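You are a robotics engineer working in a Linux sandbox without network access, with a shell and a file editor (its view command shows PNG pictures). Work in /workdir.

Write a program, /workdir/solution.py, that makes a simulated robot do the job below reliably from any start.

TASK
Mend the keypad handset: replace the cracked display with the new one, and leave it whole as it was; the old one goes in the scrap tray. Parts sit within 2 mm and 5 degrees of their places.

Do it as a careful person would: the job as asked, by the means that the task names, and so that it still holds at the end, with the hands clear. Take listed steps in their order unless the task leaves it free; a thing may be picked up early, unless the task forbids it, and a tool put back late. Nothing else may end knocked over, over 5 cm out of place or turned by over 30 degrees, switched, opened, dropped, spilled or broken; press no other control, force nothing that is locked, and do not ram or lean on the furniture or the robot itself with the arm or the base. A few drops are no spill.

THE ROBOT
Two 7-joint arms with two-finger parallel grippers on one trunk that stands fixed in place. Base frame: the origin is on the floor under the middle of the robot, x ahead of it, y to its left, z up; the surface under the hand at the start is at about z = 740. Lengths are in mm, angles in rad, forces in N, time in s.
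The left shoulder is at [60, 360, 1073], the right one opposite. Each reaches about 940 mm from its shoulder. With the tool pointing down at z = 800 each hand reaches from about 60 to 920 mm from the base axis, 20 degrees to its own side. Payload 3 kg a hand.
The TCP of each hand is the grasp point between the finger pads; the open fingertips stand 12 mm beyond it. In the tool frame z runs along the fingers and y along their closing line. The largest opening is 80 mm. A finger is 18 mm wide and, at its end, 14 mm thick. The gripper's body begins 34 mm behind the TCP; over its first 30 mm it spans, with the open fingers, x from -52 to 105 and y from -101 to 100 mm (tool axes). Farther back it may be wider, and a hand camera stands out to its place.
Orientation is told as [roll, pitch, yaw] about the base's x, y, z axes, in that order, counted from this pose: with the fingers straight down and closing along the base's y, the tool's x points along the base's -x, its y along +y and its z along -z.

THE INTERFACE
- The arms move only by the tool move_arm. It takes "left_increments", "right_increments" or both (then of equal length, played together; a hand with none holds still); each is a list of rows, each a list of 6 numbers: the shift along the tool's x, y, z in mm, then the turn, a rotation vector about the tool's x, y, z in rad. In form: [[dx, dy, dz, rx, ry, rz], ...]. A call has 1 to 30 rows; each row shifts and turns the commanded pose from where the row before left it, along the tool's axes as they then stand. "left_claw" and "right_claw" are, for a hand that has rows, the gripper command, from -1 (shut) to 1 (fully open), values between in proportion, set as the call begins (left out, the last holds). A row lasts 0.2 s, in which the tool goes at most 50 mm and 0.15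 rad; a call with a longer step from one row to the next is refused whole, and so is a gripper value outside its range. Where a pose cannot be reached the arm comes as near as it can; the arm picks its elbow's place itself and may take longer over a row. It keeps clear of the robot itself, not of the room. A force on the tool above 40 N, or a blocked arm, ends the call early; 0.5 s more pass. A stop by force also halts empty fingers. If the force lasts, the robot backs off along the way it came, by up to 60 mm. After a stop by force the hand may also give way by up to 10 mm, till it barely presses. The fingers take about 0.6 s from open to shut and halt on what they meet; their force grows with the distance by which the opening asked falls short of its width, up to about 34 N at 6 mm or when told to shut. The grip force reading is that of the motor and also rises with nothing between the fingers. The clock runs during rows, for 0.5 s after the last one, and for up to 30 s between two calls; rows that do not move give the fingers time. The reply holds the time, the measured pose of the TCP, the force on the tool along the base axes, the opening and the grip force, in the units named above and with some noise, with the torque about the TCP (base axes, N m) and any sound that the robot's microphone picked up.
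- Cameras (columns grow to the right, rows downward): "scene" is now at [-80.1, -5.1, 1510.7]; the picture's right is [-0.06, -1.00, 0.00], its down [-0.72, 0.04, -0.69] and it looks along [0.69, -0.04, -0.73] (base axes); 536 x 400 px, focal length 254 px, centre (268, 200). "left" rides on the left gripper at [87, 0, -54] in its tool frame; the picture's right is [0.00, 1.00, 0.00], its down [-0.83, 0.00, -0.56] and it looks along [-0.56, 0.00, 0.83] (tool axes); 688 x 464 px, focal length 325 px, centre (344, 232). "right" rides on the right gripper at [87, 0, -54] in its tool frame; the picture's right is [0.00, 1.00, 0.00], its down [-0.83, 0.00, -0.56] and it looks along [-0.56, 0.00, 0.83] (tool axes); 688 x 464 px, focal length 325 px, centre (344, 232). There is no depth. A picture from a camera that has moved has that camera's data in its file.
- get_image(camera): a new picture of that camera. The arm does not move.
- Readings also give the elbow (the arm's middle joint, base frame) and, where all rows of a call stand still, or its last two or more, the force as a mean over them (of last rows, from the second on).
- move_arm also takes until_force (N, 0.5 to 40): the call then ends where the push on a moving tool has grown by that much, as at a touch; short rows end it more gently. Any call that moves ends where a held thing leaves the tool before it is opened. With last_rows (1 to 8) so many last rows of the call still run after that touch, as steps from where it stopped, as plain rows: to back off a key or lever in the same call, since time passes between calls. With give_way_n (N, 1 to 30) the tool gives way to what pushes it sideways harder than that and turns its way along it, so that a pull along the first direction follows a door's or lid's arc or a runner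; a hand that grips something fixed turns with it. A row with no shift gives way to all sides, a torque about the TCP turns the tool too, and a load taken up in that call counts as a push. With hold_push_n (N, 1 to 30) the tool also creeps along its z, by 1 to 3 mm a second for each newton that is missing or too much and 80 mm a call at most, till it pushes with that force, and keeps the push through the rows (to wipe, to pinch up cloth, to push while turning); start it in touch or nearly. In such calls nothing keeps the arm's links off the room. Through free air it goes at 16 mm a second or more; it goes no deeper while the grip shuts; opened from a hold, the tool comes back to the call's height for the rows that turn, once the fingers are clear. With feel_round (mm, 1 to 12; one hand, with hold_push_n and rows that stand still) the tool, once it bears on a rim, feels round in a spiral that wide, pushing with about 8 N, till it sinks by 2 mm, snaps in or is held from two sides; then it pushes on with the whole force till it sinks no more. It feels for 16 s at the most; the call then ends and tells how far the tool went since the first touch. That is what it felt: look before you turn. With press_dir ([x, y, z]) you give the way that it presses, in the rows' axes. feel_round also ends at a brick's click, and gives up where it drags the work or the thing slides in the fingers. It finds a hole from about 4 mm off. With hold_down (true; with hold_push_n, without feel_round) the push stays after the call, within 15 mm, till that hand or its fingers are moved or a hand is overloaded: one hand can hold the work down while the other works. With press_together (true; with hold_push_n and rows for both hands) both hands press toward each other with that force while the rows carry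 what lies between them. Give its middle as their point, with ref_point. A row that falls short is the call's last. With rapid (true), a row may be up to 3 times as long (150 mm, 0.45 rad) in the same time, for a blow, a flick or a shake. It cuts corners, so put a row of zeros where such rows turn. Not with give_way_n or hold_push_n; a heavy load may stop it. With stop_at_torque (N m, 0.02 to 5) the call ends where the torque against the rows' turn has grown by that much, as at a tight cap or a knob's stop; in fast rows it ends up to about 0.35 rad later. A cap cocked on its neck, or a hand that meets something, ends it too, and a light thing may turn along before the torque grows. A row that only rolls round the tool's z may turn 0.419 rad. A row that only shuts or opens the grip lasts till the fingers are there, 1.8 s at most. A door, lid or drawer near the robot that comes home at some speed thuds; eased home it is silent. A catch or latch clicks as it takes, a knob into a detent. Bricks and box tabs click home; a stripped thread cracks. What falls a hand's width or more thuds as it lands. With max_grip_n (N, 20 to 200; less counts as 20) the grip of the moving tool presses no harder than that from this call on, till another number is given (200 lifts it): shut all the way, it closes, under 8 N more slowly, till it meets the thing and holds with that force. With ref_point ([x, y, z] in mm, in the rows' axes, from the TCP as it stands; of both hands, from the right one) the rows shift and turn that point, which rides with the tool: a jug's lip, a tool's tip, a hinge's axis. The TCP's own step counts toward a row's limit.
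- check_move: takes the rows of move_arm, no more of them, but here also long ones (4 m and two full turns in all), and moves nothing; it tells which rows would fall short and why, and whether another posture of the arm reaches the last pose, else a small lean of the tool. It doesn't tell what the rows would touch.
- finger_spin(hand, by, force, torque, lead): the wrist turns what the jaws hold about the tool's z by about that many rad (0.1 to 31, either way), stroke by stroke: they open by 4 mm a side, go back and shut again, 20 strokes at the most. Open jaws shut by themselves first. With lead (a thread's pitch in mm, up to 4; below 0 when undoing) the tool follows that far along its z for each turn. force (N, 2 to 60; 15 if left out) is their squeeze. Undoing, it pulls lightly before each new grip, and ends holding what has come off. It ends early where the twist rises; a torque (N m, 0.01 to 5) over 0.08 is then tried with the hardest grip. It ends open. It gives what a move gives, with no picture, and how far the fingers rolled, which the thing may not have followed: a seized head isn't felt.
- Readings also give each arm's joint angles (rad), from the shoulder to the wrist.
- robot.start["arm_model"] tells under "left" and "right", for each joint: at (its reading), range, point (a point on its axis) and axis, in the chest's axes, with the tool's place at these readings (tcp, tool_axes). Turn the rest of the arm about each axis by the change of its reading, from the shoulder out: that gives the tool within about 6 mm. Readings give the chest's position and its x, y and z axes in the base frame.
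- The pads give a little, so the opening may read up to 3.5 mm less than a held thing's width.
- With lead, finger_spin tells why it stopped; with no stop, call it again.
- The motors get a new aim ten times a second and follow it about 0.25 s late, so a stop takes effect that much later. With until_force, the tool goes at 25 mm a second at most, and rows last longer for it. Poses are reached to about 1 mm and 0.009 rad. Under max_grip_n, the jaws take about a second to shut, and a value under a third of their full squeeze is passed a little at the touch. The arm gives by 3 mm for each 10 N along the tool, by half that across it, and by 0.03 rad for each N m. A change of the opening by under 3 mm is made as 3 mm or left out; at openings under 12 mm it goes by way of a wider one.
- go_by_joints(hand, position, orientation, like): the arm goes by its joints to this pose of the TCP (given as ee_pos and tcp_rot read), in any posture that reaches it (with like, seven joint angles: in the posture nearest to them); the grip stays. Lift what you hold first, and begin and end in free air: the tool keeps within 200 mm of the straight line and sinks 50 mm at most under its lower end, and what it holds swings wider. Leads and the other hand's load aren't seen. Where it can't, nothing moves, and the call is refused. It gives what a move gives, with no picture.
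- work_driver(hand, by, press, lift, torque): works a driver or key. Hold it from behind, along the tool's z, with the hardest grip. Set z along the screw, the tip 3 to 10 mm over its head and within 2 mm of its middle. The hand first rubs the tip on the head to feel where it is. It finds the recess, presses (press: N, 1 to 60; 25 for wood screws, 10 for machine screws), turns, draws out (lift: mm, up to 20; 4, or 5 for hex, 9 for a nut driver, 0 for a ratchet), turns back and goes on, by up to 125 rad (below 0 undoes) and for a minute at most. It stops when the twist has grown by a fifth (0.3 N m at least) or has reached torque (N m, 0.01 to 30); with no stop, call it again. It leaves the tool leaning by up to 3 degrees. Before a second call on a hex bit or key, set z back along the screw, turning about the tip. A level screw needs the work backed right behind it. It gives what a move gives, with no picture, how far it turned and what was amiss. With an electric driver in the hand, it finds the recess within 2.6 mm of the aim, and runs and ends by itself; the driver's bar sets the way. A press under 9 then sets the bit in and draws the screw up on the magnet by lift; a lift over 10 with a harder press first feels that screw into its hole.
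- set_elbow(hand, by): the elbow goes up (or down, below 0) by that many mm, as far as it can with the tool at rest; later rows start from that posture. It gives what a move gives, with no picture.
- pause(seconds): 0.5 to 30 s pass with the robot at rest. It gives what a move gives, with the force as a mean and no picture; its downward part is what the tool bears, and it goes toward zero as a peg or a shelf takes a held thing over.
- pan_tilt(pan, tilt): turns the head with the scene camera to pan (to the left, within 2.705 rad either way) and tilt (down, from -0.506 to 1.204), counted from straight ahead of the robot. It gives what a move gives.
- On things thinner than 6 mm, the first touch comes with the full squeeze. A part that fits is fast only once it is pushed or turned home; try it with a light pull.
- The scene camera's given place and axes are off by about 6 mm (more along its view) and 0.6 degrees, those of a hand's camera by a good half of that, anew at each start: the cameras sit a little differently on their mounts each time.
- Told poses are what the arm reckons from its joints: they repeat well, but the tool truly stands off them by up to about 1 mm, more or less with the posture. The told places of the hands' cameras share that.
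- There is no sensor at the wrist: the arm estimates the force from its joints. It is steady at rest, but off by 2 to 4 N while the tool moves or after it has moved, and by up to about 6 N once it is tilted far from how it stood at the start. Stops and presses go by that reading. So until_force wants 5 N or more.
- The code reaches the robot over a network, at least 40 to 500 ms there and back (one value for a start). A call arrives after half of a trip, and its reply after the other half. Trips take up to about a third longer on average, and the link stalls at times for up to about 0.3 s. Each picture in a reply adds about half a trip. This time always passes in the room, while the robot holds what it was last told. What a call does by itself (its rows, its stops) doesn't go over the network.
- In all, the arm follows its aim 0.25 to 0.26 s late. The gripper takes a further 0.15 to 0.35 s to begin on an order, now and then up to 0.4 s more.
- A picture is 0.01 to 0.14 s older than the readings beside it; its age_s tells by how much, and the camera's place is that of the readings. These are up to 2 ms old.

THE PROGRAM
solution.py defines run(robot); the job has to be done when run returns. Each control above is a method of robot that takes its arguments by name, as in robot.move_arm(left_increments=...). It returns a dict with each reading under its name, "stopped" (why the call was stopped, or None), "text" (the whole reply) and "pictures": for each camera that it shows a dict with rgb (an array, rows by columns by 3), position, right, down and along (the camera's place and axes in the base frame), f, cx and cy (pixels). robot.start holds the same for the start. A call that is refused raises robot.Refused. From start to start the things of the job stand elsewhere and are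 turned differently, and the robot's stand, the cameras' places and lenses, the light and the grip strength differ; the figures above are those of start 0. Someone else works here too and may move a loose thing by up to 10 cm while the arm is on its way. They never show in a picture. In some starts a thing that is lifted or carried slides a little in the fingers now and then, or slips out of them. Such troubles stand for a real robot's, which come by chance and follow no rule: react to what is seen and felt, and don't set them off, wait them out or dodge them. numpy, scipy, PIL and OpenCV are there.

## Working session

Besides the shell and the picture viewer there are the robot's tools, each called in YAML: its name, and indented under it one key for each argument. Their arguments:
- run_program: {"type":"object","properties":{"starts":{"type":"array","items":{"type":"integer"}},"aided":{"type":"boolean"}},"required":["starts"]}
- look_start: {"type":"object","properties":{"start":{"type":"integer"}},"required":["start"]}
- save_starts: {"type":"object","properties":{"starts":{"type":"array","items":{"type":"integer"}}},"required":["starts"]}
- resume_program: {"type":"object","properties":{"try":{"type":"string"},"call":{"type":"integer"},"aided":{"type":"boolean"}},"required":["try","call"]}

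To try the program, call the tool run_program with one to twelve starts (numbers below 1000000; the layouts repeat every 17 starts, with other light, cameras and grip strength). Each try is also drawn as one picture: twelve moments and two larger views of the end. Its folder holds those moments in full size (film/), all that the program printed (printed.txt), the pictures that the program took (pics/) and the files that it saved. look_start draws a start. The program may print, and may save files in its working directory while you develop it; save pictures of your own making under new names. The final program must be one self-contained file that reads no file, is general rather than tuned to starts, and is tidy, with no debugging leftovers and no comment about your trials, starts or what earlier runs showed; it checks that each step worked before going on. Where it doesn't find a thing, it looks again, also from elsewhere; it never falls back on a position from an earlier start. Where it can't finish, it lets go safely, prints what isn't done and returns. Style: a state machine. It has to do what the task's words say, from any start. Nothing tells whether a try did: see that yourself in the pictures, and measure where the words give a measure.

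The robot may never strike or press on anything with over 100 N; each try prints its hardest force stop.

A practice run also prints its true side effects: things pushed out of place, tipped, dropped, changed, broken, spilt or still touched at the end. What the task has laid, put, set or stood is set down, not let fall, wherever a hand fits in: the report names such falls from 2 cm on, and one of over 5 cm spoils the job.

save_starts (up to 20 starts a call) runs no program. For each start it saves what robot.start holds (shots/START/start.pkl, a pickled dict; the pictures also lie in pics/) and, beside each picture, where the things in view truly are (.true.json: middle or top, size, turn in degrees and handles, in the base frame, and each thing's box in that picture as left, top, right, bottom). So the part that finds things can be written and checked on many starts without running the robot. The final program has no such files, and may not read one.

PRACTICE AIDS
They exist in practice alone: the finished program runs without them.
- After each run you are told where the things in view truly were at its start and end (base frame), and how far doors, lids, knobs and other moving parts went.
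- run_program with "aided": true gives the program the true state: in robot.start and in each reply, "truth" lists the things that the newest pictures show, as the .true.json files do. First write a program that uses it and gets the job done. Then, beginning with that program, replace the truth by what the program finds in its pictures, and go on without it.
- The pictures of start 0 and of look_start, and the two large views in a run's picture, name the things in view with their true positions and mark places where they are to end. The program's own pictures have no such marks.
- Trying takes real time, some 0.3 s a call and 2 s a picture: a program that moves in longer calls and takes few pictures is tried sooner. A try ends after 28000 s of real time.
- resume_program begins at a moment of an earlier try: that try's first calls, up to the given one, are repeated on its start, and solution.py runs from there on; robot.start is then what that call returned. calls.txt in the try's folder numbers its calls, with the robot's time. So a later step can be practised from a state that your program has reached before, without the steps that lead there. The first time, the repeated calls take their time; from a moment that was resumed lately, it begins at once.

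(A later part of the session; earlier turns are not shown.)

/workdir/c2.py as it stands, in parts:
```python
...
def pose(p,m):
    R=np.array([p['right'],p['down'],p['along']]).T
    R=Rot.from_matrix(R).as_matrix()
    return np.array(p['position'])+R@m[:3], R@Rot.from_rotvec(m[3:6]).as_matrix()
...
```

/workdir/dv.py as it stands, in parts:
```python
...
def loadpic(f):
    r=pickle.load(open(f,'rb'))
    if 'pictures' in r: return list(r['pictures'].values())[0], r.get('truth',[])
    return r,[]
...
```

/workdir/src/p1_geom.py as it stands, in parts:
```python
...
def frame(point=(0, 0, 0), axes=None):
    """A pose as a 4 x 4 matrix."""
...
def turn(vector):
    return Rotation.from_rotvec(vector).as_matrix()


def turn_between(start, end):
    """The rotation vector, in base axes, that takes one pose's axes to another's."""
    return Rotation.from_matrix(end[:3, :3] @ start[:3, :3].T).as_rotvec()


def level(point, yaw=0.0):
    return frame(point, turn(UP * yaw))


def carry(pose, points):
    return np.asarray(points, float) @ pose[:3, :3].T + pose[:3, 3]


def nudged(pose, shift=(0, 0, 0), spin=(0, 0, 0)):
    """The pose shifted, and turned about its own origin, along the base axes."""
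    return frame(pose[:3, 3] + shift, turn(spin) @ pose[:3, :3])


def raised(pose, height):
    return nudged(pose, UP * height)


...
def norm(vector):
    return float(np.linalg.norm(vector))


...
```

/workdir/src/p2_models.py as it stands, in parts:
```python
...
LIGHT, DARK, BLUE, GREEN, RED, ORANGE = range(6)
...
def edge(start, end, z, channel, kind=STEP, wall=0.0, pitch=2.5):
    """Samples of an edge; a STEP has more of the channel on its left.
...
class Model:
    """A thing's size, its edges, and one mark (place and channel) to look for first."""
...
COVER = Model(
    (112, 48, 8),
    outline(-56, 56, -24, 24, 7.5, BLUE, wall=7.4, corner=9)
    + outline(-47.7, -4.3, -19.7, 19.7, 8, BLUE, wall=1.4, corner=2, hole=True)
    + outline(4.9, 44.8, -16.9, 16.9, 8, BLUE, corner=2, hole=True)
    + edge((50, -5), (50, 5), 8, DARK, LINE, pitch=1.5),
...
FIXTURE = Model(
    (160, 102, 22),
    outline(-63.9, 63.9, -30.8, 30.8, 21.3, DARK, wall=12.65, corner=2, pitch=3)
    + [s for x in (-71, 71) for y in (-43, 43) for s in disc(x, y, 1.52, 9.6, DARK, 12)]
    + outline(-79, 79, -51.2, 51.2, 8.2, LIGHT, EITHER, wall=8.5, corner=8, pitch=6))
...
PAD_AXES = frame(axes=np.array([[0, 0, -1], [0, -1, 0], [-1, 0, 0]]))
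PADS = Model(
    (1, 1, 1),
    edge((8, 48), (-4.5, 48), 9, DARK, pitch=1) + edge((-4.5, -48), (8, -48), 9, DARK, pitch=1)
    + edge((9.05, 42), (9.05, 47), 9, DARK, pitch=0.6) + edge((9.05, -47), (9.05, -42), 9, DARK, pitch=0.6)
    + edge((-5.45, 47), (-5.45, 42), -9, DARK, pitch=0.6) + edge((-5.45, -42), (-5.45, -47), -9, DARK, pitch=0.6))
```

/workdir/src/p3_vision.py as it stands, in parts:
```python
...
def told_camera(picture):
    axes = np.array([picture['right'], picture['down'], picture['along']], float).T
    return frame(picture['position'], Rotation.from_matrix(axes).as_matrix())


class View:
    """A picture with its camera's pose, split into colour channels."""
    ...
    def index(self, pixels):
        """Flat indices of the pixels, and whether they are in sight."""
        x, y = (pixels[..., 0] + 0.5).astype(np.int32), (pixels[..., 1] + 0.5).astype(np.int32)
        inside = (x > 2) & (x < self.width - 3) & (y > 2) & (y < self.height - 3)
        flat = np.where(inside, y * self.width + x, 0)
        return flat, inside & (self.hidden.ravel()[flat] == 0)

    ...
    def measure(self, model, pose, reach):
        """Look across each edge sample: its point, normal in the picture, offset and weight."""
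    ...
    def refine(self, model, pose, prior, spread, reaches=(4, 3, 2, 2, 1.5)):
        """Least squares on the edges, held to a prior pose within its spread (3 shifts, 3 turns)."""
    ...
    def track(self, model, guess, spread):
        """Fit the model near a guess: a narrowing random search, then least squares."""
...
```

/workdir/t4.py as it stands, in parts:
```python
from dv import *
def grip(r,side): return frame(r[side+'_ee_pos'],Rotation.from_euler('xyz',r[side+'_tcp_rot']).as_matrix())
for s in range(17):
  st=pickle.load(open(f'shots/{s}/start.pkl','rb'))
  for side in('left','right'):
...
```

View /workdir/pics/m.png

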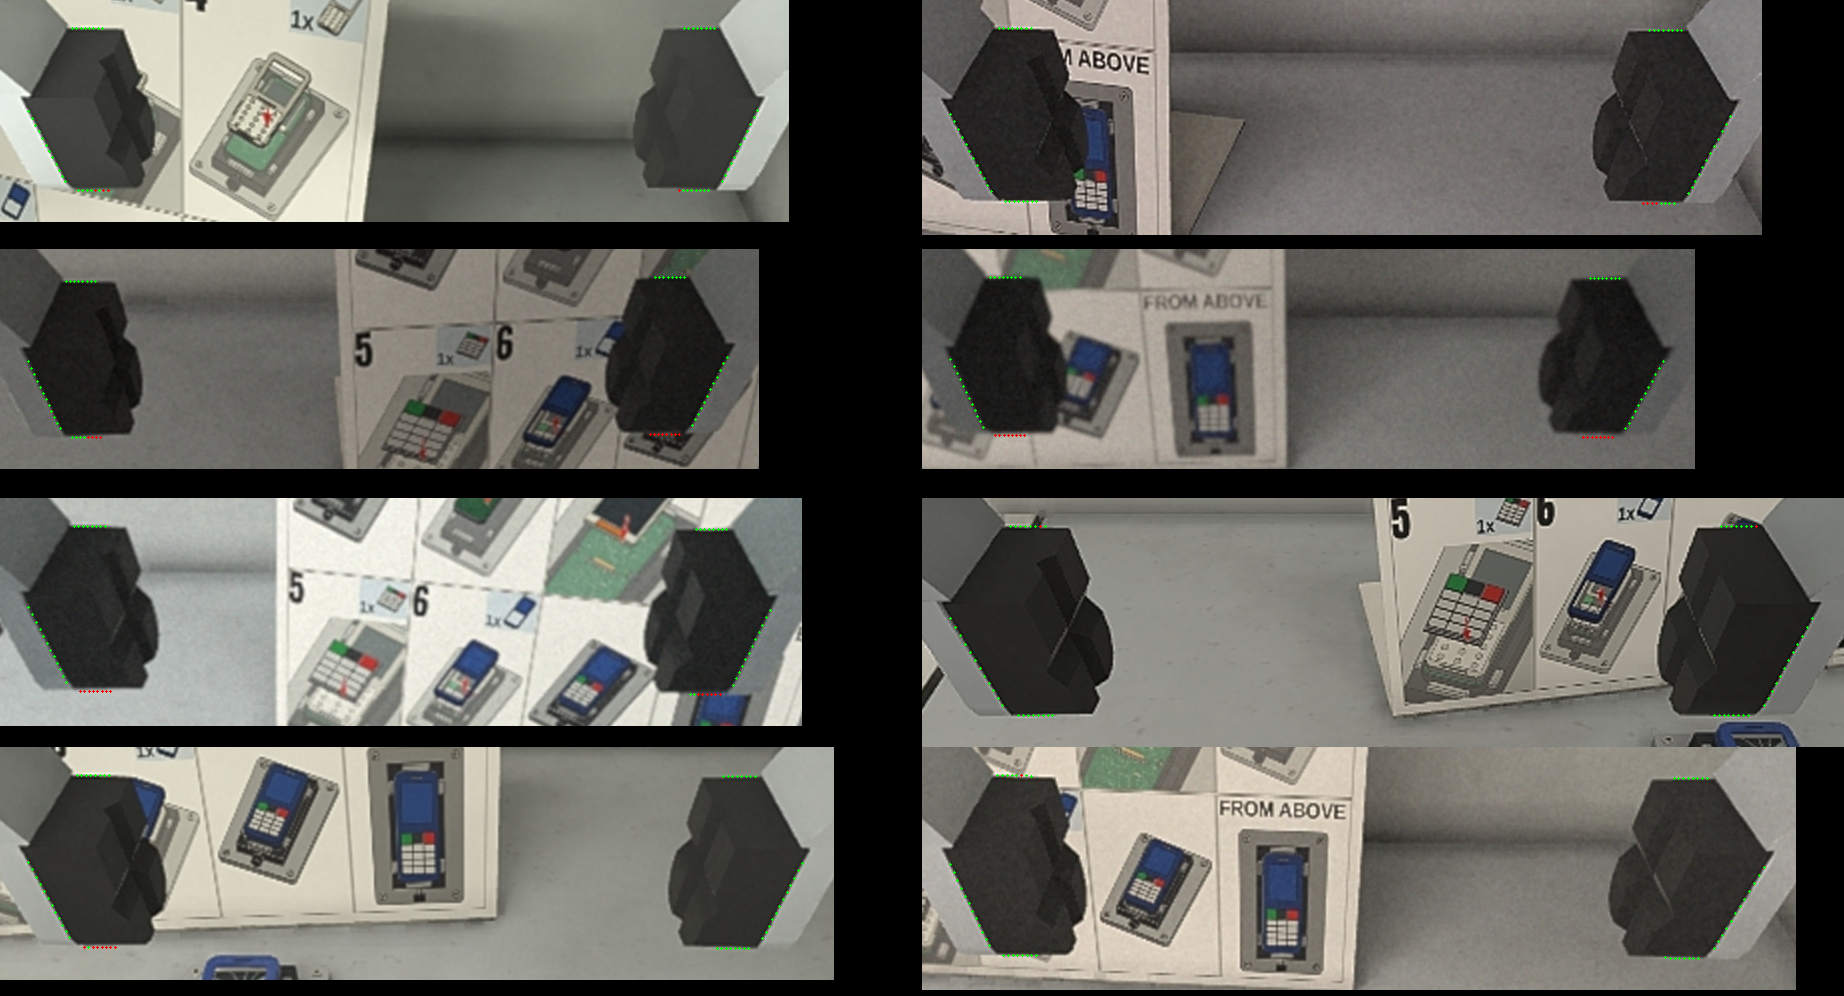

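```bash
cd /workdir && cat > t5.py <<'E'
from dv import *
def grip(r,side): return frame(r[side+'_ee_pos'],Rotation.from_euler('xyz',r[side+'_tcp_rot']).as_matrix())
lay={1:(614,-35),2:(714,-35),3:(664,15),4:(664,-85),5:(714,15),7:(714,65),8:(664,-135),9:(714,-35)}
def pads(z0,z1,yo,xn,xf):
    return Model((1,1,1),edge((z1-1,yo),(z0+1,yo),xn,DARK,pitch=1)+edge((z0+1,-yo),(z1-1,-yo),xn,DARK,pitch=1)
    +edge((z1,yo-6),(z1,yo-1),xn,DARK,pitch=.6)+edge((z1,-yo+1),(z1,-yo+6),xn,DARK,pitch=.6)
    +edge((z0,yo-1),(z0,yo-6),xf,DARK,pitch=.6)+edge((z0,-yo+6),(z0,-yo+1),xf,DARK,pitch=.6))
V={}
for s in range(17):
  st=pickle.load(open(f'shots/{s}/start.pkl','rb'))
  for side in('left','right'):
    p=st['pictures'][side]; C=np.linalg.inv(grip(st,side))@told_camera(p); v=View(p,C)
    V[s,side]=[v,C,v.track(PADS,PAD_AXES,[3,3,3,.004,.004,.004]).pose]
pics={s:(pickle.load(open(f'runs/007_start{s}/v01.pkl','rb'))['side'],[loadpic(f'runs/007_start{s}/{f}.pkl')[0] for f in('v01','v07','v13')]) for s in lay}
z0,z1,yo,xn,xf=-5.45,9.05,48,9,-9
for it in range(5):
    m=pads(z0,z1,yo,xn,xf); O=[];Ms=[];Ds=[]
    for k,e in V.items():
        v,C,T=e; r=v.refine(m,T,PAD_AXES,[5,5,5,.003,.003,.003],(5,4,3,3,2,2)); e[2]=r.pose
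        P,ac,off,w,seen=v.measure(m,r.pose,3); n=(len(off)-32)
        O.append([np.median(x) for x in np.split(off,[n,n+16])]); Ms.append(r.match); Ds.append((r.pose@np.linalg.inv(PAD_AXES))[:3,3])
    E=[]
    for s,(side,ps_) in pics.items():
        v,C,T=V[s,side]; D=T@np.linalg.inv(PAD_AXES); M=np.linalg.inv(C)@np.linalg.inv(D)@C
        for p in ps_:
            F=level([*lay[s],740]); r=View(p,told_camera(p)@M).track(FIXTURE,F,[3,3,3,.01,.01,.01]); E.append(carry(r.pose,[0,0,30])-carry(F,[0,0,30]))
    O=np.array(O); E=np.array(E)
    print(np.round([z0,z1,yo,xn,xf],2),O.mean(0).round(2),O.std(0).round(2),np.round([np.mean(Ms),np.min(Ms)],2),'fix',E.mean(0).round(2),E.std(0).round(2),'D',np.mean(Ds,0).round(2))
    o=O.mean(0); e=E.mean(0)
    z1+=o[1]/3.2/.78; z0-=o[2]/3/.9
    sc=1-0.5*(e[0]*.8-e[2]*.6)/105 if it<1 else 1
    yo*=sc
    if it>=1: xn+=e[0]; xf+=e[0]; z0+=e[2]; z1+=e[2]
E
python t5.py
```

```text
[-5.45  9.05 48.    9.   -9.  ] [ 0.04 -0.76 -0.22] [0.02 0.35 0.1 ] [0.88 0.71] fix [ 2.09 -0.08 -0.62] [0.5  0.64 0.34] D [-1.97 -0.31  0.89]
[-5.37  8.75 47.53  9.   -9.  ] [ 0.04 -0.35 -0.19] [0.02 0.25 0.1 ] [0.97 0.86] fix [ 2.82 -0.09 -1.05] [0.55 0.65 0.37] D [-2.71 -0.3   1.33]
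[-6.35  7.56 47.53 11.82 -6.18] [-0.08 -0.    0.  ] [0.23 0.15 0.1 ] [0.85 0.36] fix [ 0.08 -1.5  -0.08] [0.5  1.7  0.34] D [0.1  0.2  0.28]
[-6.43  7.47 47.53 11.9  -6.1 ] [-0.05 -0.   -0.  ] [0.22 0.15 0.13] [0.86 0.3 ] fix [-0.05 -1.82  0.04] [0.59 2.2  0.33] D [0.19 0.22 0.19]
[-6.4   7.51 47.53 11.85 -6.15] [-0.05 -0.    0.02] [0.22 0.15 0.14] [0.86 0.29] fix [-0.   -1.83  0.  ] [0.59 2.2  0.33] D [0.18 0.2  0.19]
```

```bash
cd /workdir && sed -i 's/v,C,T=e; r=v.refine(m,T,PAD_AXES,\[5,5,5,.003,.003,.003\],(5,4,3,3,2,2)); e\[2\]=r.pose/v,C,T=e; r=v.track(m,PAD_AXES,[3.5,3.5,3.5,.003,.003,.003]); e[2]=r.pose/; s/sc=1-0.5\*/sc=1+0.8*/' t5.py && python t5.py
```

```text
[-5.45  9.05 48.    9.   -9.  ] [ 0.03 -0.82 -0.16] [0.01 0.36 0.11] [0.85 0.71] fix [ 2.07 -0.09 -0.61] [0.5  0.63 0.34] D [-1.98 -0.31  0.88]
[-5.39  8.72 48.74  9.   -9.  ] [-0.03  0.9   0.18] [0.02 0.4  0.22] [0.84 0.66] fix [ 0.88 -0.04 -0.01] [0.48 0.63 0.32] D [-0.86 -0.32  0.25]
[-5.47  9.07 48.74  9.88 -8.12] [ 0.01 -0.06 -0.02] [0.02 0.16 0.17] [0.99 0.87] fix [ 0.01 -0.07  0.03] [0.49 0.66 0.37] D [ 0.05 -0.3   0.23]
[-5.43  9.08 48.74  9.89 -8.11] [ 0.   -0.01  0.01] [0.02 0.16 0.15] [0.99 0.84] fix [-0.   -0.07  0.  ] [0.49 0.66 0.37] D [ 0.05 -0.3   0.26]
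[-5.43  9.08 48.74  9.89 -8.11] [ 0.   -0.01  0.01] [0.02 0.16 0.12] [0.99 0.84] fix [-0.   -0.07  0.01] [0.49 0.66 0.37] D [ 0.05 -0.3   0.26]
```

```bash
cd /workdir && python - <<'E'
s=open('src/p2_models.py').read()
a=s.index('PADS = Model(')
s=s[:a]+'''PADS = Model(
    (1, 1, 1),
    edge((8, 48.75), (-4.5, 48.75), 9.9, DARK, pitch=1) + edge((-4.5, -48.75), (8, -48.75), 9.9, DARK, pitch=1)
    + [s for y in (42.7, -47.7) for s in edge((9.1, y), (9.1, y + 5), 9.9, DARK, pitch=0.6)]
    + [s for y in (47.7, -42.7) for s in edge((-5.45, y), (-5.45, y - 5), -8.1, DARK, pitch=0.6)])


'''
open('src/p2_models.py','w').write(s)
E
cat > dev/e8.py <<'E'
import pickle
LOG=None
def log(*a): print(*a,file=LOG,flush=True)
def ps(T): return '[%7.2f %7.2f %7.2f | %6.2f %6.2f %7.2f]'%(*T[:3,3],*np.degrees(Rotation.from_matrix(T[:3,:3]).as_euler('xyz')))
class H:
    def __init__(s,robot,side):
        s.robot,s.side,s.r=robot,side,robot.start; s.aim=s.pose
        p=robot.start['pictures'][side]; s.told=np.linalg.inv(s.pose)@told_camera(p)
        r=View(p,s.told).track(PADS,PAD_AXES,[3.5,3.5,3.5,.003,.003,.003]); s.mount=PAD_AXES@np.linalg.inv(r.pose)@s.told
    @property
    def pose(s): return frame(s.r[s.side+'_ee_pos'],Rotation.from_euler('xyz',s.r[s.side+'_tcp_rot']).as_matrix())
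    def move(s,goal,step=40,rest=0,opening=None,**kw):
        d=goal[:3,3]-s.aim[:3,3]; w=s.aim[:3,:3].T@turn_between(s.aim,goal)
        n=max(1,math.ceil(norm(d)/step),math.ceil(norm(w)/.12))
        rows=[[*(FINGERS_DOWN@(s.aim[:3,:3]@turn(w*i/n)).T@d/n),*(FINGERS_DOWN@w/n)] for i in range(n)]+[[0]*6]*rest
        if opening is not None: kw[s.side+'_claw']=opening/40-1
        s.r=s.robot.move_arm(**{s.side+'_increments':[[float(v) for v in r] for r in rows]},**kw)
        s.aim=s.pose if s.r['stopped'] else goal
    def err(s): return (s.pose[:3,3]-s.aim[:3,3]).round(2),np.degrees(turn_between(s.aim,s.pose)).round(2)
    def look(s):
        a=s.pose; s.r=s.robot.pause(seconds=.5); p=s.robot.get_image(camera=s.side)['pictures'][s.side]
        log('   settle',(s.pose[:3,3]-a[:3,3]).round(2),'cam-told',ps(np.linalg.inv(s.pose)@told_camera(p)@np.linalg.inv(s.told)))
        return View(p,s.pose@s.mount)
def run(robot):
    global LOG; LOG=open('log.txt','w')
    t={x['name']:x for x in robot.start['truth'] if 'centre' in x}
    ph=np.array(t['front cover']['centre'][:2]); F=level([*ph,740])
    L,R=H(robot,'left'),H(robot,'right')
    A,B,sg=(R,L,1) if norm(ph-[60,-360])<norm(ph-[60,360]) else (L,R,-1)
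    B.move(level([400,sg*420,1050]))
    log(ph,A.side)
    for dz in (140,90,70):
        A.move(raised(F,dz),rest=1); v=A.look(); f=v.track(FIXTURE,F,[3,3,3,.01,.01,.01]); c=v.track(COVER,raised(F,29),[3,3,3,.01,.01,.01])
        log('fix',ps(f.pose),round(f.match,2),'cover',ps(raised(c.pose,-29)),A.err())
    A.move(raised(F,30),step=8,rest=1); A.move(raised(F,15),step=1,until_force=6); A.r=robot.pause(seconds=1)
    log('touch plate',ps(A.pose),A.r[A.side+'_contact_force']); A.aim=A.pose
    A.move(raised(F,70),step=10)
    G=nudged(F,[-170,20*-sg,0])
    A.move(raised(G,70)); A.move(raised(G,22),step=10,rest=1); A.move(raised(G,5),step=1,until_force=6); A.r=robot.pause(seconds=1)
    log('touch table',ps(A.pose),A.r[A.side+'_contact_force']); A.aim=A.pose
    A.move(raised(G,70),step=10); A.move(raised(F,70),rest=1); A.look()
    log('small steps')
    for ax in range(3):
        for k in [.3]*4+[-.3]*5:
            A.move(nudged(A.aim,np.eye(3)[ax]*k)); log(ax,k,(A.aim[:3,3]-F[:3,3]).round(2),(A.pose[:3,3]-F[:3,3]).round(2),A.err()[1])
    log('descents')
    for k in range(3):
        A.move(raised(F,80),rest=1); log('up',A.err())
        for dz in (76,72,70,68,66):
            A.move(raised(F,dz),step=1); log(dz,A.err())
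        A.r=robot.pause(seconds=2); log('later',A.err())
        A.move(nudged(A.aim,np.random.default_rng(k).normal(size=3)*[20,20,0]+[0,0,14]))
E
cat src/p[0-3]*.py dev/e8.py > solution.py
```

```text
(no output)
```

run_program:
  starts: [0,3,5,7,9,14]
  aided: true

```text
start 0: the program ran to its end; ended at 82 s after 73 calls; force stops 0; side effects: none; picture: runs/009_start0/film.png
truly, at the start (base frame, mm): new display middle [522.0, -187.0, 756.0], turned -56.0 degrees; keypad middle [638.0, -85.0, 776.0], turned -90.0 degrees; phone body middle [664.0, -85.0, 767.0], turned -90.0 degrees; display frame middle [664.0, -85.0, 772.0], turned -90.0 degrees; front cover middle [664.0, -85.0, 773.0], turned -90.0 degrees; cracked display middle [688.0, -85.0, 771.0], turned -90.0 degrees; scrap tray top [649.0, 185.0, 744.0], turned -90.0 degrees; red parts board middle [522.0, -187.0, 747.0], turned -56.0 degrees; scrap tray middle [649.0, 185.0, 753.0], turned -90.0 degrees; leaflet middle [912.0, -117.0, 873.0], turned -86.0 degrees
truly, at the end (base frame, mm): new display middle [522.0, -187.0, 756.0], turned -56.0 degrees; keypad middle [638.0, -85.0, 776.0], turned -90.0 degrees; phone body middle [664.0, -85.0, 767.0], turned -90.0 degrees; display frame middle [664.0, -85.0, 772.0], turned -90.0 degrees; front cover middle [664.0, -85.0, 773.0], turned -90.0 degrees; cracked display middle [688.0, -85.0, 771.0], turned -90.0 degrees; scrap tray top [649.0, 185.0, 744.0], turned -90.0 degrees; red parts board middle [522.0, -187.0, 747.0], turned -56.0 degrees; leaflet middle [912.0, -117.0, 873.0], turned -86.0 degrees; scrap tray middle [649.0, 185.0, 753.0], turned -90.0 degrees

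start 3: the program ran to its end; ended at 89 s after 73 calls; force stops 0; side effects: none; picture: runs/009_start3/film.png
truly, at the start (base frame, mm): new display middle [534.0, -171.0, 756.0], turned -72.0 degrees; keypad middle [638.0, 15.0, 776.0], turned -90.0 degrees; phone body middle [664.0, 15.0, 767.0], turned -90.0 degrees; display frame middle [664.0, 15.0, 772.0], turned -90.0 degrees; front cover middle [664.0, 15.0, 773.0], turned -90.0 degrees; cracked display middle [688.0, 15.0, 771.0], turned -90.0 degrees; scrap tray top [649.0, 285.0, 744.0], turned -90.0 degrees; red parts board middle [534.0, -171.0, 747.0], turned -72.0 degrees; scrap tray middle [649.0, 285.0, 753.0], turned -90.0 degrees
truly, at the end (base frame, mm): new display middle [534.0, -171.0, 756.0], turned -72.0 degrees; keypad middle [638.0, 15.0, 776.0], turned -90.0 degrees; phone body middle [664.0, 15.0, 767.0], turned -90.0 degrees; display frame middle [664.0, 15.0, 772.0], turned -90.0 degrees; front cover middle [664.0, 15.0, 773.0], turned -90.0 degrees; cracked display middle [688.0, 15.0, 771.0], turned -90.0 degrees; scrap tray top [649.0, 285.0, 744.0], turned -90.0 degrees; leaflet middle [883.0, 33.0, 873.0], turned -86.0 degrees; red parts board middle [534.0, -171.0, 747.0], turned -72.0 degrees; scrap tray middle [649.0, 285.0, 753.0], turned -90.0 degrees

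start 5: the program ran to its end; ended at 90 s after 73 calls; force stops 0; side effects: none; picture: runs/009_start5/film.png
truly, at the start (base frame, mm): new display middle [641.0, -189.0, 756.0], turned -88.0 degrees; keypad middle [688.0, 15.0, 776.0], turned -90.0 degrees; phone body middle [714.0, 15.0, 767.0], turned -90.0 degrees; display frame middle [714.0, 15.0, 772.0], turned -90.0 degrees; front cover middle [714.0, 15.0, 773.0], turned -90.0 degrees; cracked display middle [738.0, 15.0, 771.0], turned -90.0 degrees; scrap tray top [699.0, 285.0, 744.0], turned -90.0 degrees; red parts board middle [641.0, -189.0, 747.0], turned -88.0 degrees; scrap tray middle [699.0, 285.0, 753.0], turned -90.0 degrees
truly, at the end (base frame, mm): new display middle [641.0, -189.0, 756.0], turned -88.0 degrees; keypad middle [688.0, 15.0, 776.0], turned -90.0 degrees; phone body middle [714.0, 15.0, 767.0], turned -90.0 degrees; display frame middle [714.0, 15.0, 772.0], turned -90.0 degrees; front cover middle [714.0, 15.0, 773.0], turned -90.0 degrees; cracked display middle [738.0, 15.0, 771.0], turned -90.0 degrees; scrap tray top [699.0, 285.0, 744.0], turned -90.0 degrees; leaflet middle [918.0, 87.0, 873.0], turned -100.0 degrees; red parts board middle [641.0, -189.0, 747.0], turned -88.0 degrees; scrap tray middle [699.0, 285.0, 753.0], turned -90.0 degrees

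start 7: the program ran to its end; ended at 82 s after 73 calls; force stops 0; side effects: none; picture: runs/009_start7/film.png
truly, at the start (base frame, mm): new display middle [574.0, 1.0, 756.0], turned -69.0 degrees; keypad middle [688.0, 65.0, 776.0], turned -90.0 degrees; phone body middle [714.0, 65.0, 767.0], turned -90.0 degrees; display frame middle [714.0, 65.0, 772.0], turned -90.0 degrees; front cover middle [714.0, 65.0, 773.0], turned -90.0 degrees; cracked display middle [738.0, 65.0, 771.0], turned -90.0 degrees; scrap tray top [699.0, 335.0, 744.0], turned -90.0 degrees; red parts board middle [574.0, 1.0, 747.0], turned -69.0 degrees; scrap tray middle [699.0, 335.0, 753.0], turned -90.0 degrees
truly, at the end (base frame, mm): new display middle [574.0, 1.0, 756.0], turned -69.0 degrees; keypad middle [688.0, 65.0, 776.0], turned -90.0 degrees; phone body middle [714.0, 65.0, 767.0], turned -90.0 degrees; display frame middle [714.0, 65.0, 772.0], turned -90.0 degrees; front cover middle [714.0, 65.0, 773.0], turned -90.0 degrees; cracked display middle [738.0, 65.0, 771.0], turned -90.0 degrees; scrap tray top [699.0, 335.0, 744.0], turned -90.0 degrees; red parts board middle [574.0, 1.0, 747.0], turned -69.0 degrees; leaflet middle [948.0, 115.0, 873.0], turned -80.0 degrees; scrap tray middle [699.0, 335.0, 753.0], turned -90.0 degrees

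start 9: the program ran to its end; ended at 90 s after 73 calls; force stops 0; side effects: none; picture: runs/009_start9/film.png
truly, at the start (base frame, mm): new display middle [671.0, -251.0, 756.0], turned -69.0 degrees; keypad middle [688.0, -35.0, 776.0], turned -90.0 degrees; phone body middle [714.0, -35.0, 767.0], turned -90.0 degrees; display frame middle [714.0, -35.0, 772.0], turned -90.0 degrees; front cover middle [714.0, -35.0, 773.0], turned -90.0 degrees; cracked display middle [738.0, -35.0, 771.0], turned -90.0 degrees; scrap tray top [699.0, 235.0, 744.0], turned -90.0 degrees; scrap tray middle [699.0, 235.0, 753.0], turned -90.0 degrees; red parts board middle [671.0, -251.0, 747.0], turned -69.0 degrees
truly, at the end (base frame, mm): new display middle [671.0, -251.0, 756.0], turned -69.0 degrees; keypad middle [688.0, -35.0, 776.0], turned -90.0 degrees; phone body middle [714.0, -35.0, 767.0], turned -90.0 degrees; display frame middle [714.0, -35.0, 772.0], turned -90.0 degrees; front cover middle [714.0, -35.0, 773.0], turned -90.0 degrees; cracked display middle [738.0, -35.0, 771.0], turned -90.0 degrees; scrap tray top [699.0, 235.0, 744.0], turned -90.0 degrees; red parts board middle [671.0, -251.0, 747.0], turned -69.0 degrees; scrap tray middle [699.0, 235.0, 753.0], turned -90.0 degrees; leaflet middle [1024.0, -38.0, 873.0], turned -93.0 degrees

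start 14: the program ran to its end; ended at 89 s after 73 calls; force stops 0; side effects: none; picture: runs/009_start14/film.png
truly, at the start (base frame, mm): new display middle [813.0, -255.0, 756.0], turned -112.0 degrees; keypad middle [738.0, -85.0, 776.0], turned -90.0 degrees; phone body middle [764.0, -85.0, 767.0], turned -90.0 degrees; display frame middle [764.0, -85.0, 772.0], turned -90.0 degrees; front cover middle [764.0, -85.0, 773.0], turned -90.0 degrees; cracked display middle [788.0, -85.0, 771.0], turned -90.0 degrees; scrap tray top [749.0, 185.0, 744.0], turned -90.0 degrees; scrap tray middle [749.0, 185.0, 753.0], turned -90.0 degrees; red parts board middle [813.0, -255.0, 747.0], turned -112.0 degrees
truly, at the end (base frame, mm): new display middle [813.0, -255.0, 756.0], turned -112.0 degrees; keypad middle [738.0, -85.0, 776.0], turned -90.0 degrees; phone body middle [764.0, -85.0, 767.0], turned -90.0 degrees; display frame middle [764.0, -85.0, 772.0], turned -90.0 degrees; front cover middle [764.0, -85.0, 773.0], turned -90.0 degrees; cracked display middle [788.0, -85.0, 771.0], turned -90.0 degrees; scrap tray top [749.0, 185.0, 744.0], turned -90.0 degrees; red parts board middle [813.0, -255.0, 747.0], turned -112.0 degrees; leaflet middle [1028.0, -19.0, 873.0], turned -94.0 degrees; scrap tray middle [749.0, 185.0, 753.0], turned -90.0 degrees
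```

```bash
cd /workdir && for s in 0 3 5 7 9 14; do head -11 runs/009_start$s/log.txt | sed 's/array//g' | grep -v "^small" | cut -c1-190; done; sed -n '12,70p' runs/009_start14/log.txt | sed 's/array//g'
```

```text
[664. -85.] right
   settle [ 0.2 -0.2  0.2] cam-told [  -0.18   -0.30    0.13 |  -0.03  -0.02    0.14]
fix [ 663.22  -85.46  739.78 |   0.08   0.39   -0.06] 0.86 cover [ 663.30  -85.52  740.00 |   0.05   0.84   -0.10] (([ 0.3, -0.3,  0. ]), ([ 0.  ,  0.  , -0.11]))
   settle [ 0.  -0.1  0. ] cam-told [  -0.28   -0.42    0.13 |  -0.03  -0.02    0.01]
fix [ 663.61  -85.47  739.70 |   0.02   0.24    0.06] 0.91 cover [ 663.69  -85.51  739.80 |   0.12   0.57    0.01] (([ 0.5, -0.5,  0.5]), ([0., 0., 0.]))
   settle [0.1 0.  0.2] cam-told [  -0.19   -0.28    0.11 |  -0.02  -0.01    0.02]
fix [ 663.60  -85.63  739.55 |  -0.02   0.21    0.03] 0.85 cover [ 663.62  -85.63  739.67 |   0.09   0.49    0.04] (([-0.1, -0.2,  0. ]), ([0., 0., 0.]))
touch plate [ 664.50  -84.60  760.40 |   0.00   0.00    0.00] [-1.3, 2.4, -1.0]
touch table [ 493.90 -105.30  757.10 |  -0.11   0.00   -0.11] [-0.7, 2.3, 1.7]
   settle [0.  0.1 0.2] cam-told [  -0.19   -0.38    0.11 |  -0.01  -0.01    0.02]
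[664.  15.] left
   settle [0.1 0.3 0.3] cam-told [   0.10   -0.17    0.20 |  -0.02  -0.11   -0.08]
fix [ 664.61   15.97  740.14 |   0.08   0.17    0.55] 0.81 cover [ 664.47   15.96  740.42 |   0.12   0.59    0.49] (([-0.1,  0.8, -0.6]), ([-0.11,  0.11,  0.4 ]))
   settle [0.1 0.  0.3] cam-told [  -0.03   -0.16   -0.04 |  -0.01  -0.09   -0.09]
fix [ 664.79   16.06  740.32 |   0.02  -0.06    0.55] 0.87 cover [ 664.62   16.07  740.38 |  -0.02   0.29    0.51] (([-0.3,  0.7,  0. ]), ([-0.11,  0.11,  0.4 ]))
   settle [-0.1  0.  -0.1] cam-told [  -0.22   -0.05    0.27 |  -0.01  -0.10   -0.08]
fix [ 664.90   16.01  739.91 |  -0.02   0.03    0.52] 0.78 cover [ 664.76   16.04  740.08 |   0.02   0.24    0.51] (([ 0.3,  0.5, -0.3]), ([-0.11,  0.11,  0.4 ]))
touch plate [ 664.20   15.70  760.70 |  -0.11   0.11    0.40] [0.8, -0.6, -0.2]
touch table [ 493.70   35.80  752.60 |   0.00   0.00   -0.11] [1.8, -0.8, -0.2]
   settle [-0.2 -0.1  0.2] cam-told [  -0.01    0.05   -0.16 |  -0.03  -0.09   -0.06]
[714.  15.] left
   settle [0.1 0.2 0.3] cam-told [   0.09    0.31    0.08 |  -0.00   0.01    0.12]
fix [ 714.30   14.28  739.95 |  -0.19  -0.05   -0.51] 0.84 cover [ 714.10   14.38  740.26 |  -0.24   0.30   -0.56] (([-0.6, -0.1, -0.5]), ([ 0.  ,  0.  , -0.11]))
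   settle [ 0.   0.  -0.1] cam-told [  -0.09    0.34    0.12 |  -0.00  -0.02    0.03]
fix [ 714.35   14.45  739.71 |  -0.21  -0.16   -0.42] 0.83 cover [ 714.09   14.57  739.90 |  -0.14   0.21   -0.44] (([-0.1,  0.3, -0.2]), ([0., 0., 0.]))
   settle [-0.1  0.1  0. ] cam-told [   0.11    0.51    0.01 |  -0.01  -0.01    0.01]
fix [ 714.00   14.37  739.83 |  -0.19  -0.14   -0.43] 0.78 cover [ 713.75   14.52  740.01 |   0.08   0.08   -0.44] (([-0.1,  0. , -0.2]), ([0., 0., 0.]))
touch plate [ 713.80   15.00  760.40 |   0.00   0.00    0.00] [1.1, 0.5, 0.9]
touch table [ 543.70   35.30  752.50 |   0.00   0.00    0.00] [1.2, 0.2, 1.3]
   settle [ 0.1 -0.1 -0.1] cam-told [   0.00    0.39    0.00 |  -0.01  -0.00    0.00]
[714.  65.] left
   settle [0.1 0.3 0.1] cam-told [  -0.01   -0.39   -0.02 |   0.04   0.01   -0.01]
fix [ 713.79   64.34  740.37 |  -0.15  -0.06    0.15] 0.83 cover [ 713.86   64.46  740.24 |  -0.07   0.10    0.12] (([-0.4,  0.3,  0.1]), ([0.  , 0.  , 0.29]))
   settle [0.  0.  0.2] cam-told [  -0.11    0.31    0.08 |   0.02   0.01   -0.01]
fix [ 713.79   64.09  740.26 |  -0.20  -0.11    0.15] 0.81 cover [ 713.78   64.22  740.20 |  -0.12   0.01    0.13] (([-0.2,  0. ,  0.1]), ([0.  , 0.  , 0.29]))
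   settle [0.  0.  0.1] cam-told [   0.09    0.12    0.18 |   0.02   0.02   -0.00]
fix [ 713.70   64.35  740.24 |  -0.20  -0.16    0.14] 0.77 cover [ 713.72   64.47  740.15 |  -0.08  -0.10    0.14] (([0.1, 0.1, 0.5]), ([0.  , 0.  , 0.29]))
touch plate [ 714.20   65.50  760.70 |   0.00   0.00    0.29] [-0.7, -0.5, 0.4]
touch table [ 544.30   85.00  757.60 |   0.00   0.00   -0.17] [0.4, 0.2, 1.8]
   settle [ 0.  -0.1  0.5] cam-told [   0.05   -0.16    0.11 |   0.05  -0.06   -0.01]
[714. -35.] right
   settle [ 0.  -0.1  0.2] cam-told [   0.19   -0.09    0.29 |  -0.01   0.01    0.01]
fix [ 713.04  -35.05  739.75 |   0.01   0.22   -0.07] 0.78 cover [ 713.15  -35.09  739.72 |  -0.04   0.59   -0.09] (([-0.6,  0.1, -0.2]), ([0., 0., 0.]))
   settle [0.  0.  0.1] cam-told [  -0.21   -0.07    0.09 |  -0.01   0.01    0.02]
fix [ 713.32  -35.19  739.77 |   0.03   0.10   -0.05] 0.84 cover [ 713.36  -35.21  739.73 |   0.13   0.45   -0.06] (([0.1, 0.1, 0.2]), ([0., 0., 0.]))
   settle [ 0.  -0.1 -0.1] cam-told [  -0.21   -0.19    0.48 |   0.01   0.01    0.00]
fix [ 713.37  -35.01  739.43 |   0.02   0.16   -0.08] 0.78 cover [ 713.49  -35.01  739.39 |  -0.03   0.32   -0.07] (([ 0. ,  0.3, -0.3]), ([0., 0., 0.]))
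touch plate [ 714.00  -35.40  759.70 |   0.00   0.00    0.00] [-1.5, -0.5, -2.0]
touch table [ 544.40  -53.80  752.00 |   0.00   0.00    0.00] [-1.1, -0.2, -1.1]
   settle [1.  0.  0.1] cam-told [  -0.11   -0.00    0.39 |   0.01  -0.05   -0.01]
[764. -85.] right
   settle [-0.1 -0.1  0.3] cam-told [   0.02    0.10   -0.07 |  -0.02  -0.02    0.01]
fix [ 763.16  -85.27  740.09 |   0.09   0.32    0.12] 0.81 cover [ 763.43  -85.31  739.92 |  -0.08   0.48    0.08] (([-0.3, -0.5,  0.4]), ([0., 0., 0.]))
   settle [ 0.  -0.1  0.1] cam-told [  -0.30   -0.08    0.31 |  -0.03  -0.00    0.03]
fix [ 763.51  -85.17  739.83 |   0.03   0.19    0.12] 0.82 cover [ 763.64  -85.18  739.74 |   0.04   0.38    0.08] (([-0.5, -0.3,  0.1]), ([0., 0., 0.]))
   settle [ 0.  -0.1  0. ] cam-told [  -0.40   -0.09   -0.19 |  -0.03  -0.00    0.02]
fix [ 763.58  -85.26  740.09 |  -0.02   0.26    0.10] 0.83 cover [ 763.71  -85.25  740.02 |  -0.09   0.32    0.07] (([-0.2, -0.4,  0.6]), ([0., 0., 0.]))
touch plate [ 764.20  -85.30  760.40 |   0.00   0.00    0.00] [0.9, -0.2, 0.2]
touch table [ 594.00 -104.10  752.50 |   0.00   0.00    0.00] [1.4, -0.1, 0.3]
   settle [0.  0.1 0.3] cam-told [  -0.30    0.21   -0.00 |  -0.01   0.00    0.01]
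0 0.3 [ 0.3  0.  70. ] [-0.5 -0.8 69.4] [0. 0. 0.]
0 0.3 [ 0.6  0.  70. ] [ 0.5 -0.7 69.3] [0. 0. 0.]
0 0.3 [ 0.9  0.  70. ] [ 0.6 -0.7 69.6] [0. 0. 0.]
0 0.3 [ 1.2  0.  70. ] [ 0.6 -0.7 69.5] [0. 0. 0.]
0 -0.3 [ 0.9  0.  70. ] [ 0.6 -0.7 69.5] [0. 0. 0.]
0 -0.3 [ 0.6  0.  70. ] [ 0.6 -0.7 69.5] [0. 0. 0.]
0 -0.3 [ 0.3  0.  70. ] [ 0.6 -0.7 69.5] [0. 0. 0.]
0 -0.3 [ 0.  0. 70.] [-0.4 -0.7 69.6] [0. 0. 0.]
0 -0.3 [-0.3  0.  70. ] [-0.4 -0.7 69.4] [0. 0. 0.]
1 0.3 [-0.3  0.3 70. ] [-0.4 -0.7 69.4] [0. 0. 0.]
1 0.3 [-0.3  0.6 70. ] [-0.4 -0.7 69.4] [0. 0. 0.]
1 0.3 [-0.3  0.9 70. ] [-0.7  0.3 69.7] [0. 0. 0.]
1 0.3 [-0.3  1.2 70. ] [-0.7  0.3 69.7] [0. 0. 0.]
1 -0.3 [-0.3  0.9 70. ] [-0.7  0.3 69.7] [0. 0. 0.]
1 -0.3 [-0.3  0.6 70. ] [-0.7  0.3 69.7] [0. 0. 0.]
1 -0.3 [-0.3  0.3 70. ] [-0.4 -0.9 69.5] [0. 0. 0.]
1 -0.3 [-0.3  0.  70. ] [-0.4 -0.8 69.4] [0. 0. 0.]
1 -0.3 [-0.3 -0.3 70. ] [-0.4 -0.8 69.4] [0. 0. 0.]
2 0.3 [-0.3 -0.3 70.3] [-0.4 -0.8 70.6] [0. 0. 0.]
2 0.3 [-0.3 -0.3 70.6] [-0.4 -0.8 70.4] [0. 0. 0.]
2 0.3 [-0.3 -0.3 70.9] [-0.4 -0.8 70.4] [0. 0. 0.]
2 0.3 [-0.3 -0.3 71.2] [-0.4 -0.8 70.4] [0. 0. 0.]
2 -0.3 [-0.3 -0.3 70.9] [-0.4 -0.8 70.4] [0. 0. 0.]
2 -0.3 [-0.3 -0.3 70.6] [-0.4 -0.8 70.4] [0. 0. 0.]
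2 -0.3 [-0.3 -0.3 70.3] [-0.4 -0.8 70.4] [0. 0. 0.]
2 -0.3 [-0.3 -0.3 70. ] [-0.4 -0.8 70.1] [0. 0. 0.]
2 -0.3 [-0.3 -0.3 69.7] [-0.4 -0.5 69.4] [0. 0. 0.]
descents
up (([-0.4, -0.8, -0.2]), ([0., 0., 0.]))
76 (([-0.4, -0.7, -0.2]), ([0., 0., 0.]))
72 (([-0.3, -0.8,  0. ]), ([0., 0., 0.]))
70 (([-0.4, -0.6, -0.4]), ([0., 0., 0.]))
68 (([-0.2, -0.9, -1. ]), ([0., 0., 0.]))
66 (([-0.1, -0.9,  0. ]), ([0., 0., 0.]))
later (([-0.1, -0.9,  0.2]), ([0., 0., 0.]))
up (([-0.4, -0.4, -0.3]), ([0., 0., 0.]))
76 (([-0.5, -0.6,  0.1]), ([0., 0., 0.]))
72 (([-0.2, -0.6, -0.2]), ([0., 0., 0.]))
70 (([-0.4, -0.6, -0.6]), ([0., 0., 0.]))
68 (([-0.5, -0.7, -0.9]), ([0., 0., 0.]))
66 (([-0.3, -0.7,  0.4]), ([0., 0., 0.]))
later (([-0.5, -0.7, -0.5]), ([0., 0., 0.]))
up (([-0.2, -1. , -0.1]), ([0., 0., 0.]))
76 (([-0.1, -0.8,  0. ]), ([0., 0., 0.]))
72 (([-0.2, -0.8,  0.3]), ([0., 0., 0.]))
70 (([-0.4, -0.9,  0. ]), ([0., 0., 0.]))
68 (([-0.4, -1.1, -0.4]), ([0., 0., 0.]))
66 (([-0.2, -0.9, -0.7]), ([0., 0., 0.]))
later (([-0.2, -0.9, -0.5]), ([0., 0., 0.]))
```

```bash
cd /workdir && python - <<'E'
s=open('dev/e8.py').read()
s=s[:s.index('def run(robot)')]+'''def run(robot):
    global LOG; LOG=open('log.txt','w')
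    F=level([664,-85,740]); A,B=H(robot,'right'),H(robot,'left')
    B.move(level([400,420,1050]))
    def rep(tag=''): log(tag,(A.aim[:3,3]-F[:3,3]).round(2),(A.pose[:3,3]-F[:3,3]).round(2),np.degrees(turn_between(F,A.aim)).round(2),np.degrees(turn_between(F,A.pose)).round(2))
    A.move(raised(F,80),rest=3); rep()
    for k in [.15]*14+[-.15]*14:
        A.move(nudged(A.aim,[k,0,0]),rest=2); rep('x')
    for k in [.002]*8+[-.002]*8:
        A.move(nudged(A.aim,spin=[0,0,k]),rest=2); rep('yaw')
    for k in [.002]*8:
        A.move(nudged(A.aim,spin=[0,k,0]),rest=2); rep('pitch')
    for k in range(6):
        A.move(nudged(raised(F,80),[7.3+k*.21,5.1+k*.21,3]),rest=0); A.move(nudged(raised(F,80),[k*.2,k*.2,k*.2]),rest=3); rep('away and back')
    A.move(level([664,-85,820],.5),rest=3); rep('yawed')
    for k in [.3]*8:
        A.move(nudged(A.aim,[k,0,0]),rest=2); rep('x')
    A.move(raised(F,80),rest=3); rep()
    for k in range(5):
        A.r=robot.go_by_joints(hand='right',position=[664+k*.25,-85+k*.25,820],orientation=[0,0,0]); A.aim=level([664+k*.25,-85+k*.25,820]); rep('joints')
'''
open('dev/e9.py','w').write(s)
E
cat src/p[0-3]*.py dev/e9.py > solution.py
```

```text
(no output)
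```

run_program:
  starts: [0]

```text
start 0: the program ran to its end; ended at 97 s after 81 calls; force stops 0; side effects: none; picture: runs/010_start0/film.png
truly, at the start (base frame, mm): new display middle [522.0, -187.0, 756.0], turned -56.0 degrees; keypad middle [638.0, -85.0, 776.0], turned -90.0 degrees; phone body middle [664.0, -85.0, 767.0], turned -90.0 degrees; display frame middle [664.0, -85.0, 772.0], turned -90.0 degrees; front cover middle [664.0, -85.0, 773.0], turned -90.0 degrees; cracked display middle [688.0, -85.0, 771.0], turned -90.0 degrees; scrap tray top [649.0, 185.0, 744.0], turned -90.0 degrees; red parts board middle [522.0, -187.0, 747.0], turned -56.0 degrees; scrap tray middle [649.0, 185.0, 753.0], turned -90.0 degrees; leaflet middle [912.0, -117.0, 873.0], turned -86.0 degrees
truly, at the end (base frame, mm): new display middle [522.0, -187.0, 756.0], turned -56.0 degrees; keypad middle [638.0, -85.0, 776.0], turned -90.0 degrees; phone body middle [664.0, -85.0, 767.0], turned -90.0 degrees; display frame middle [664.0, -85.0, 772.0], turned -90.0 degrees; front cover middle [664.0, -85.0, 773.0], turned -90.0 degrees; cracked display middle [688.0, -85.0, 771.0], turned -90.0 degrees; scrap tray top [649.0, 185.0, 744.0], turned -90.0 degrees; red parts board middle [522.0, -187.0, 747.0], turned -56.0 degrees; leaflet middle [912.0, -117.0, 873.0], turned -86.0 degrees; scrap tray middle [649.0, 185.0, 753.0], turned -90.0 degrees
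```

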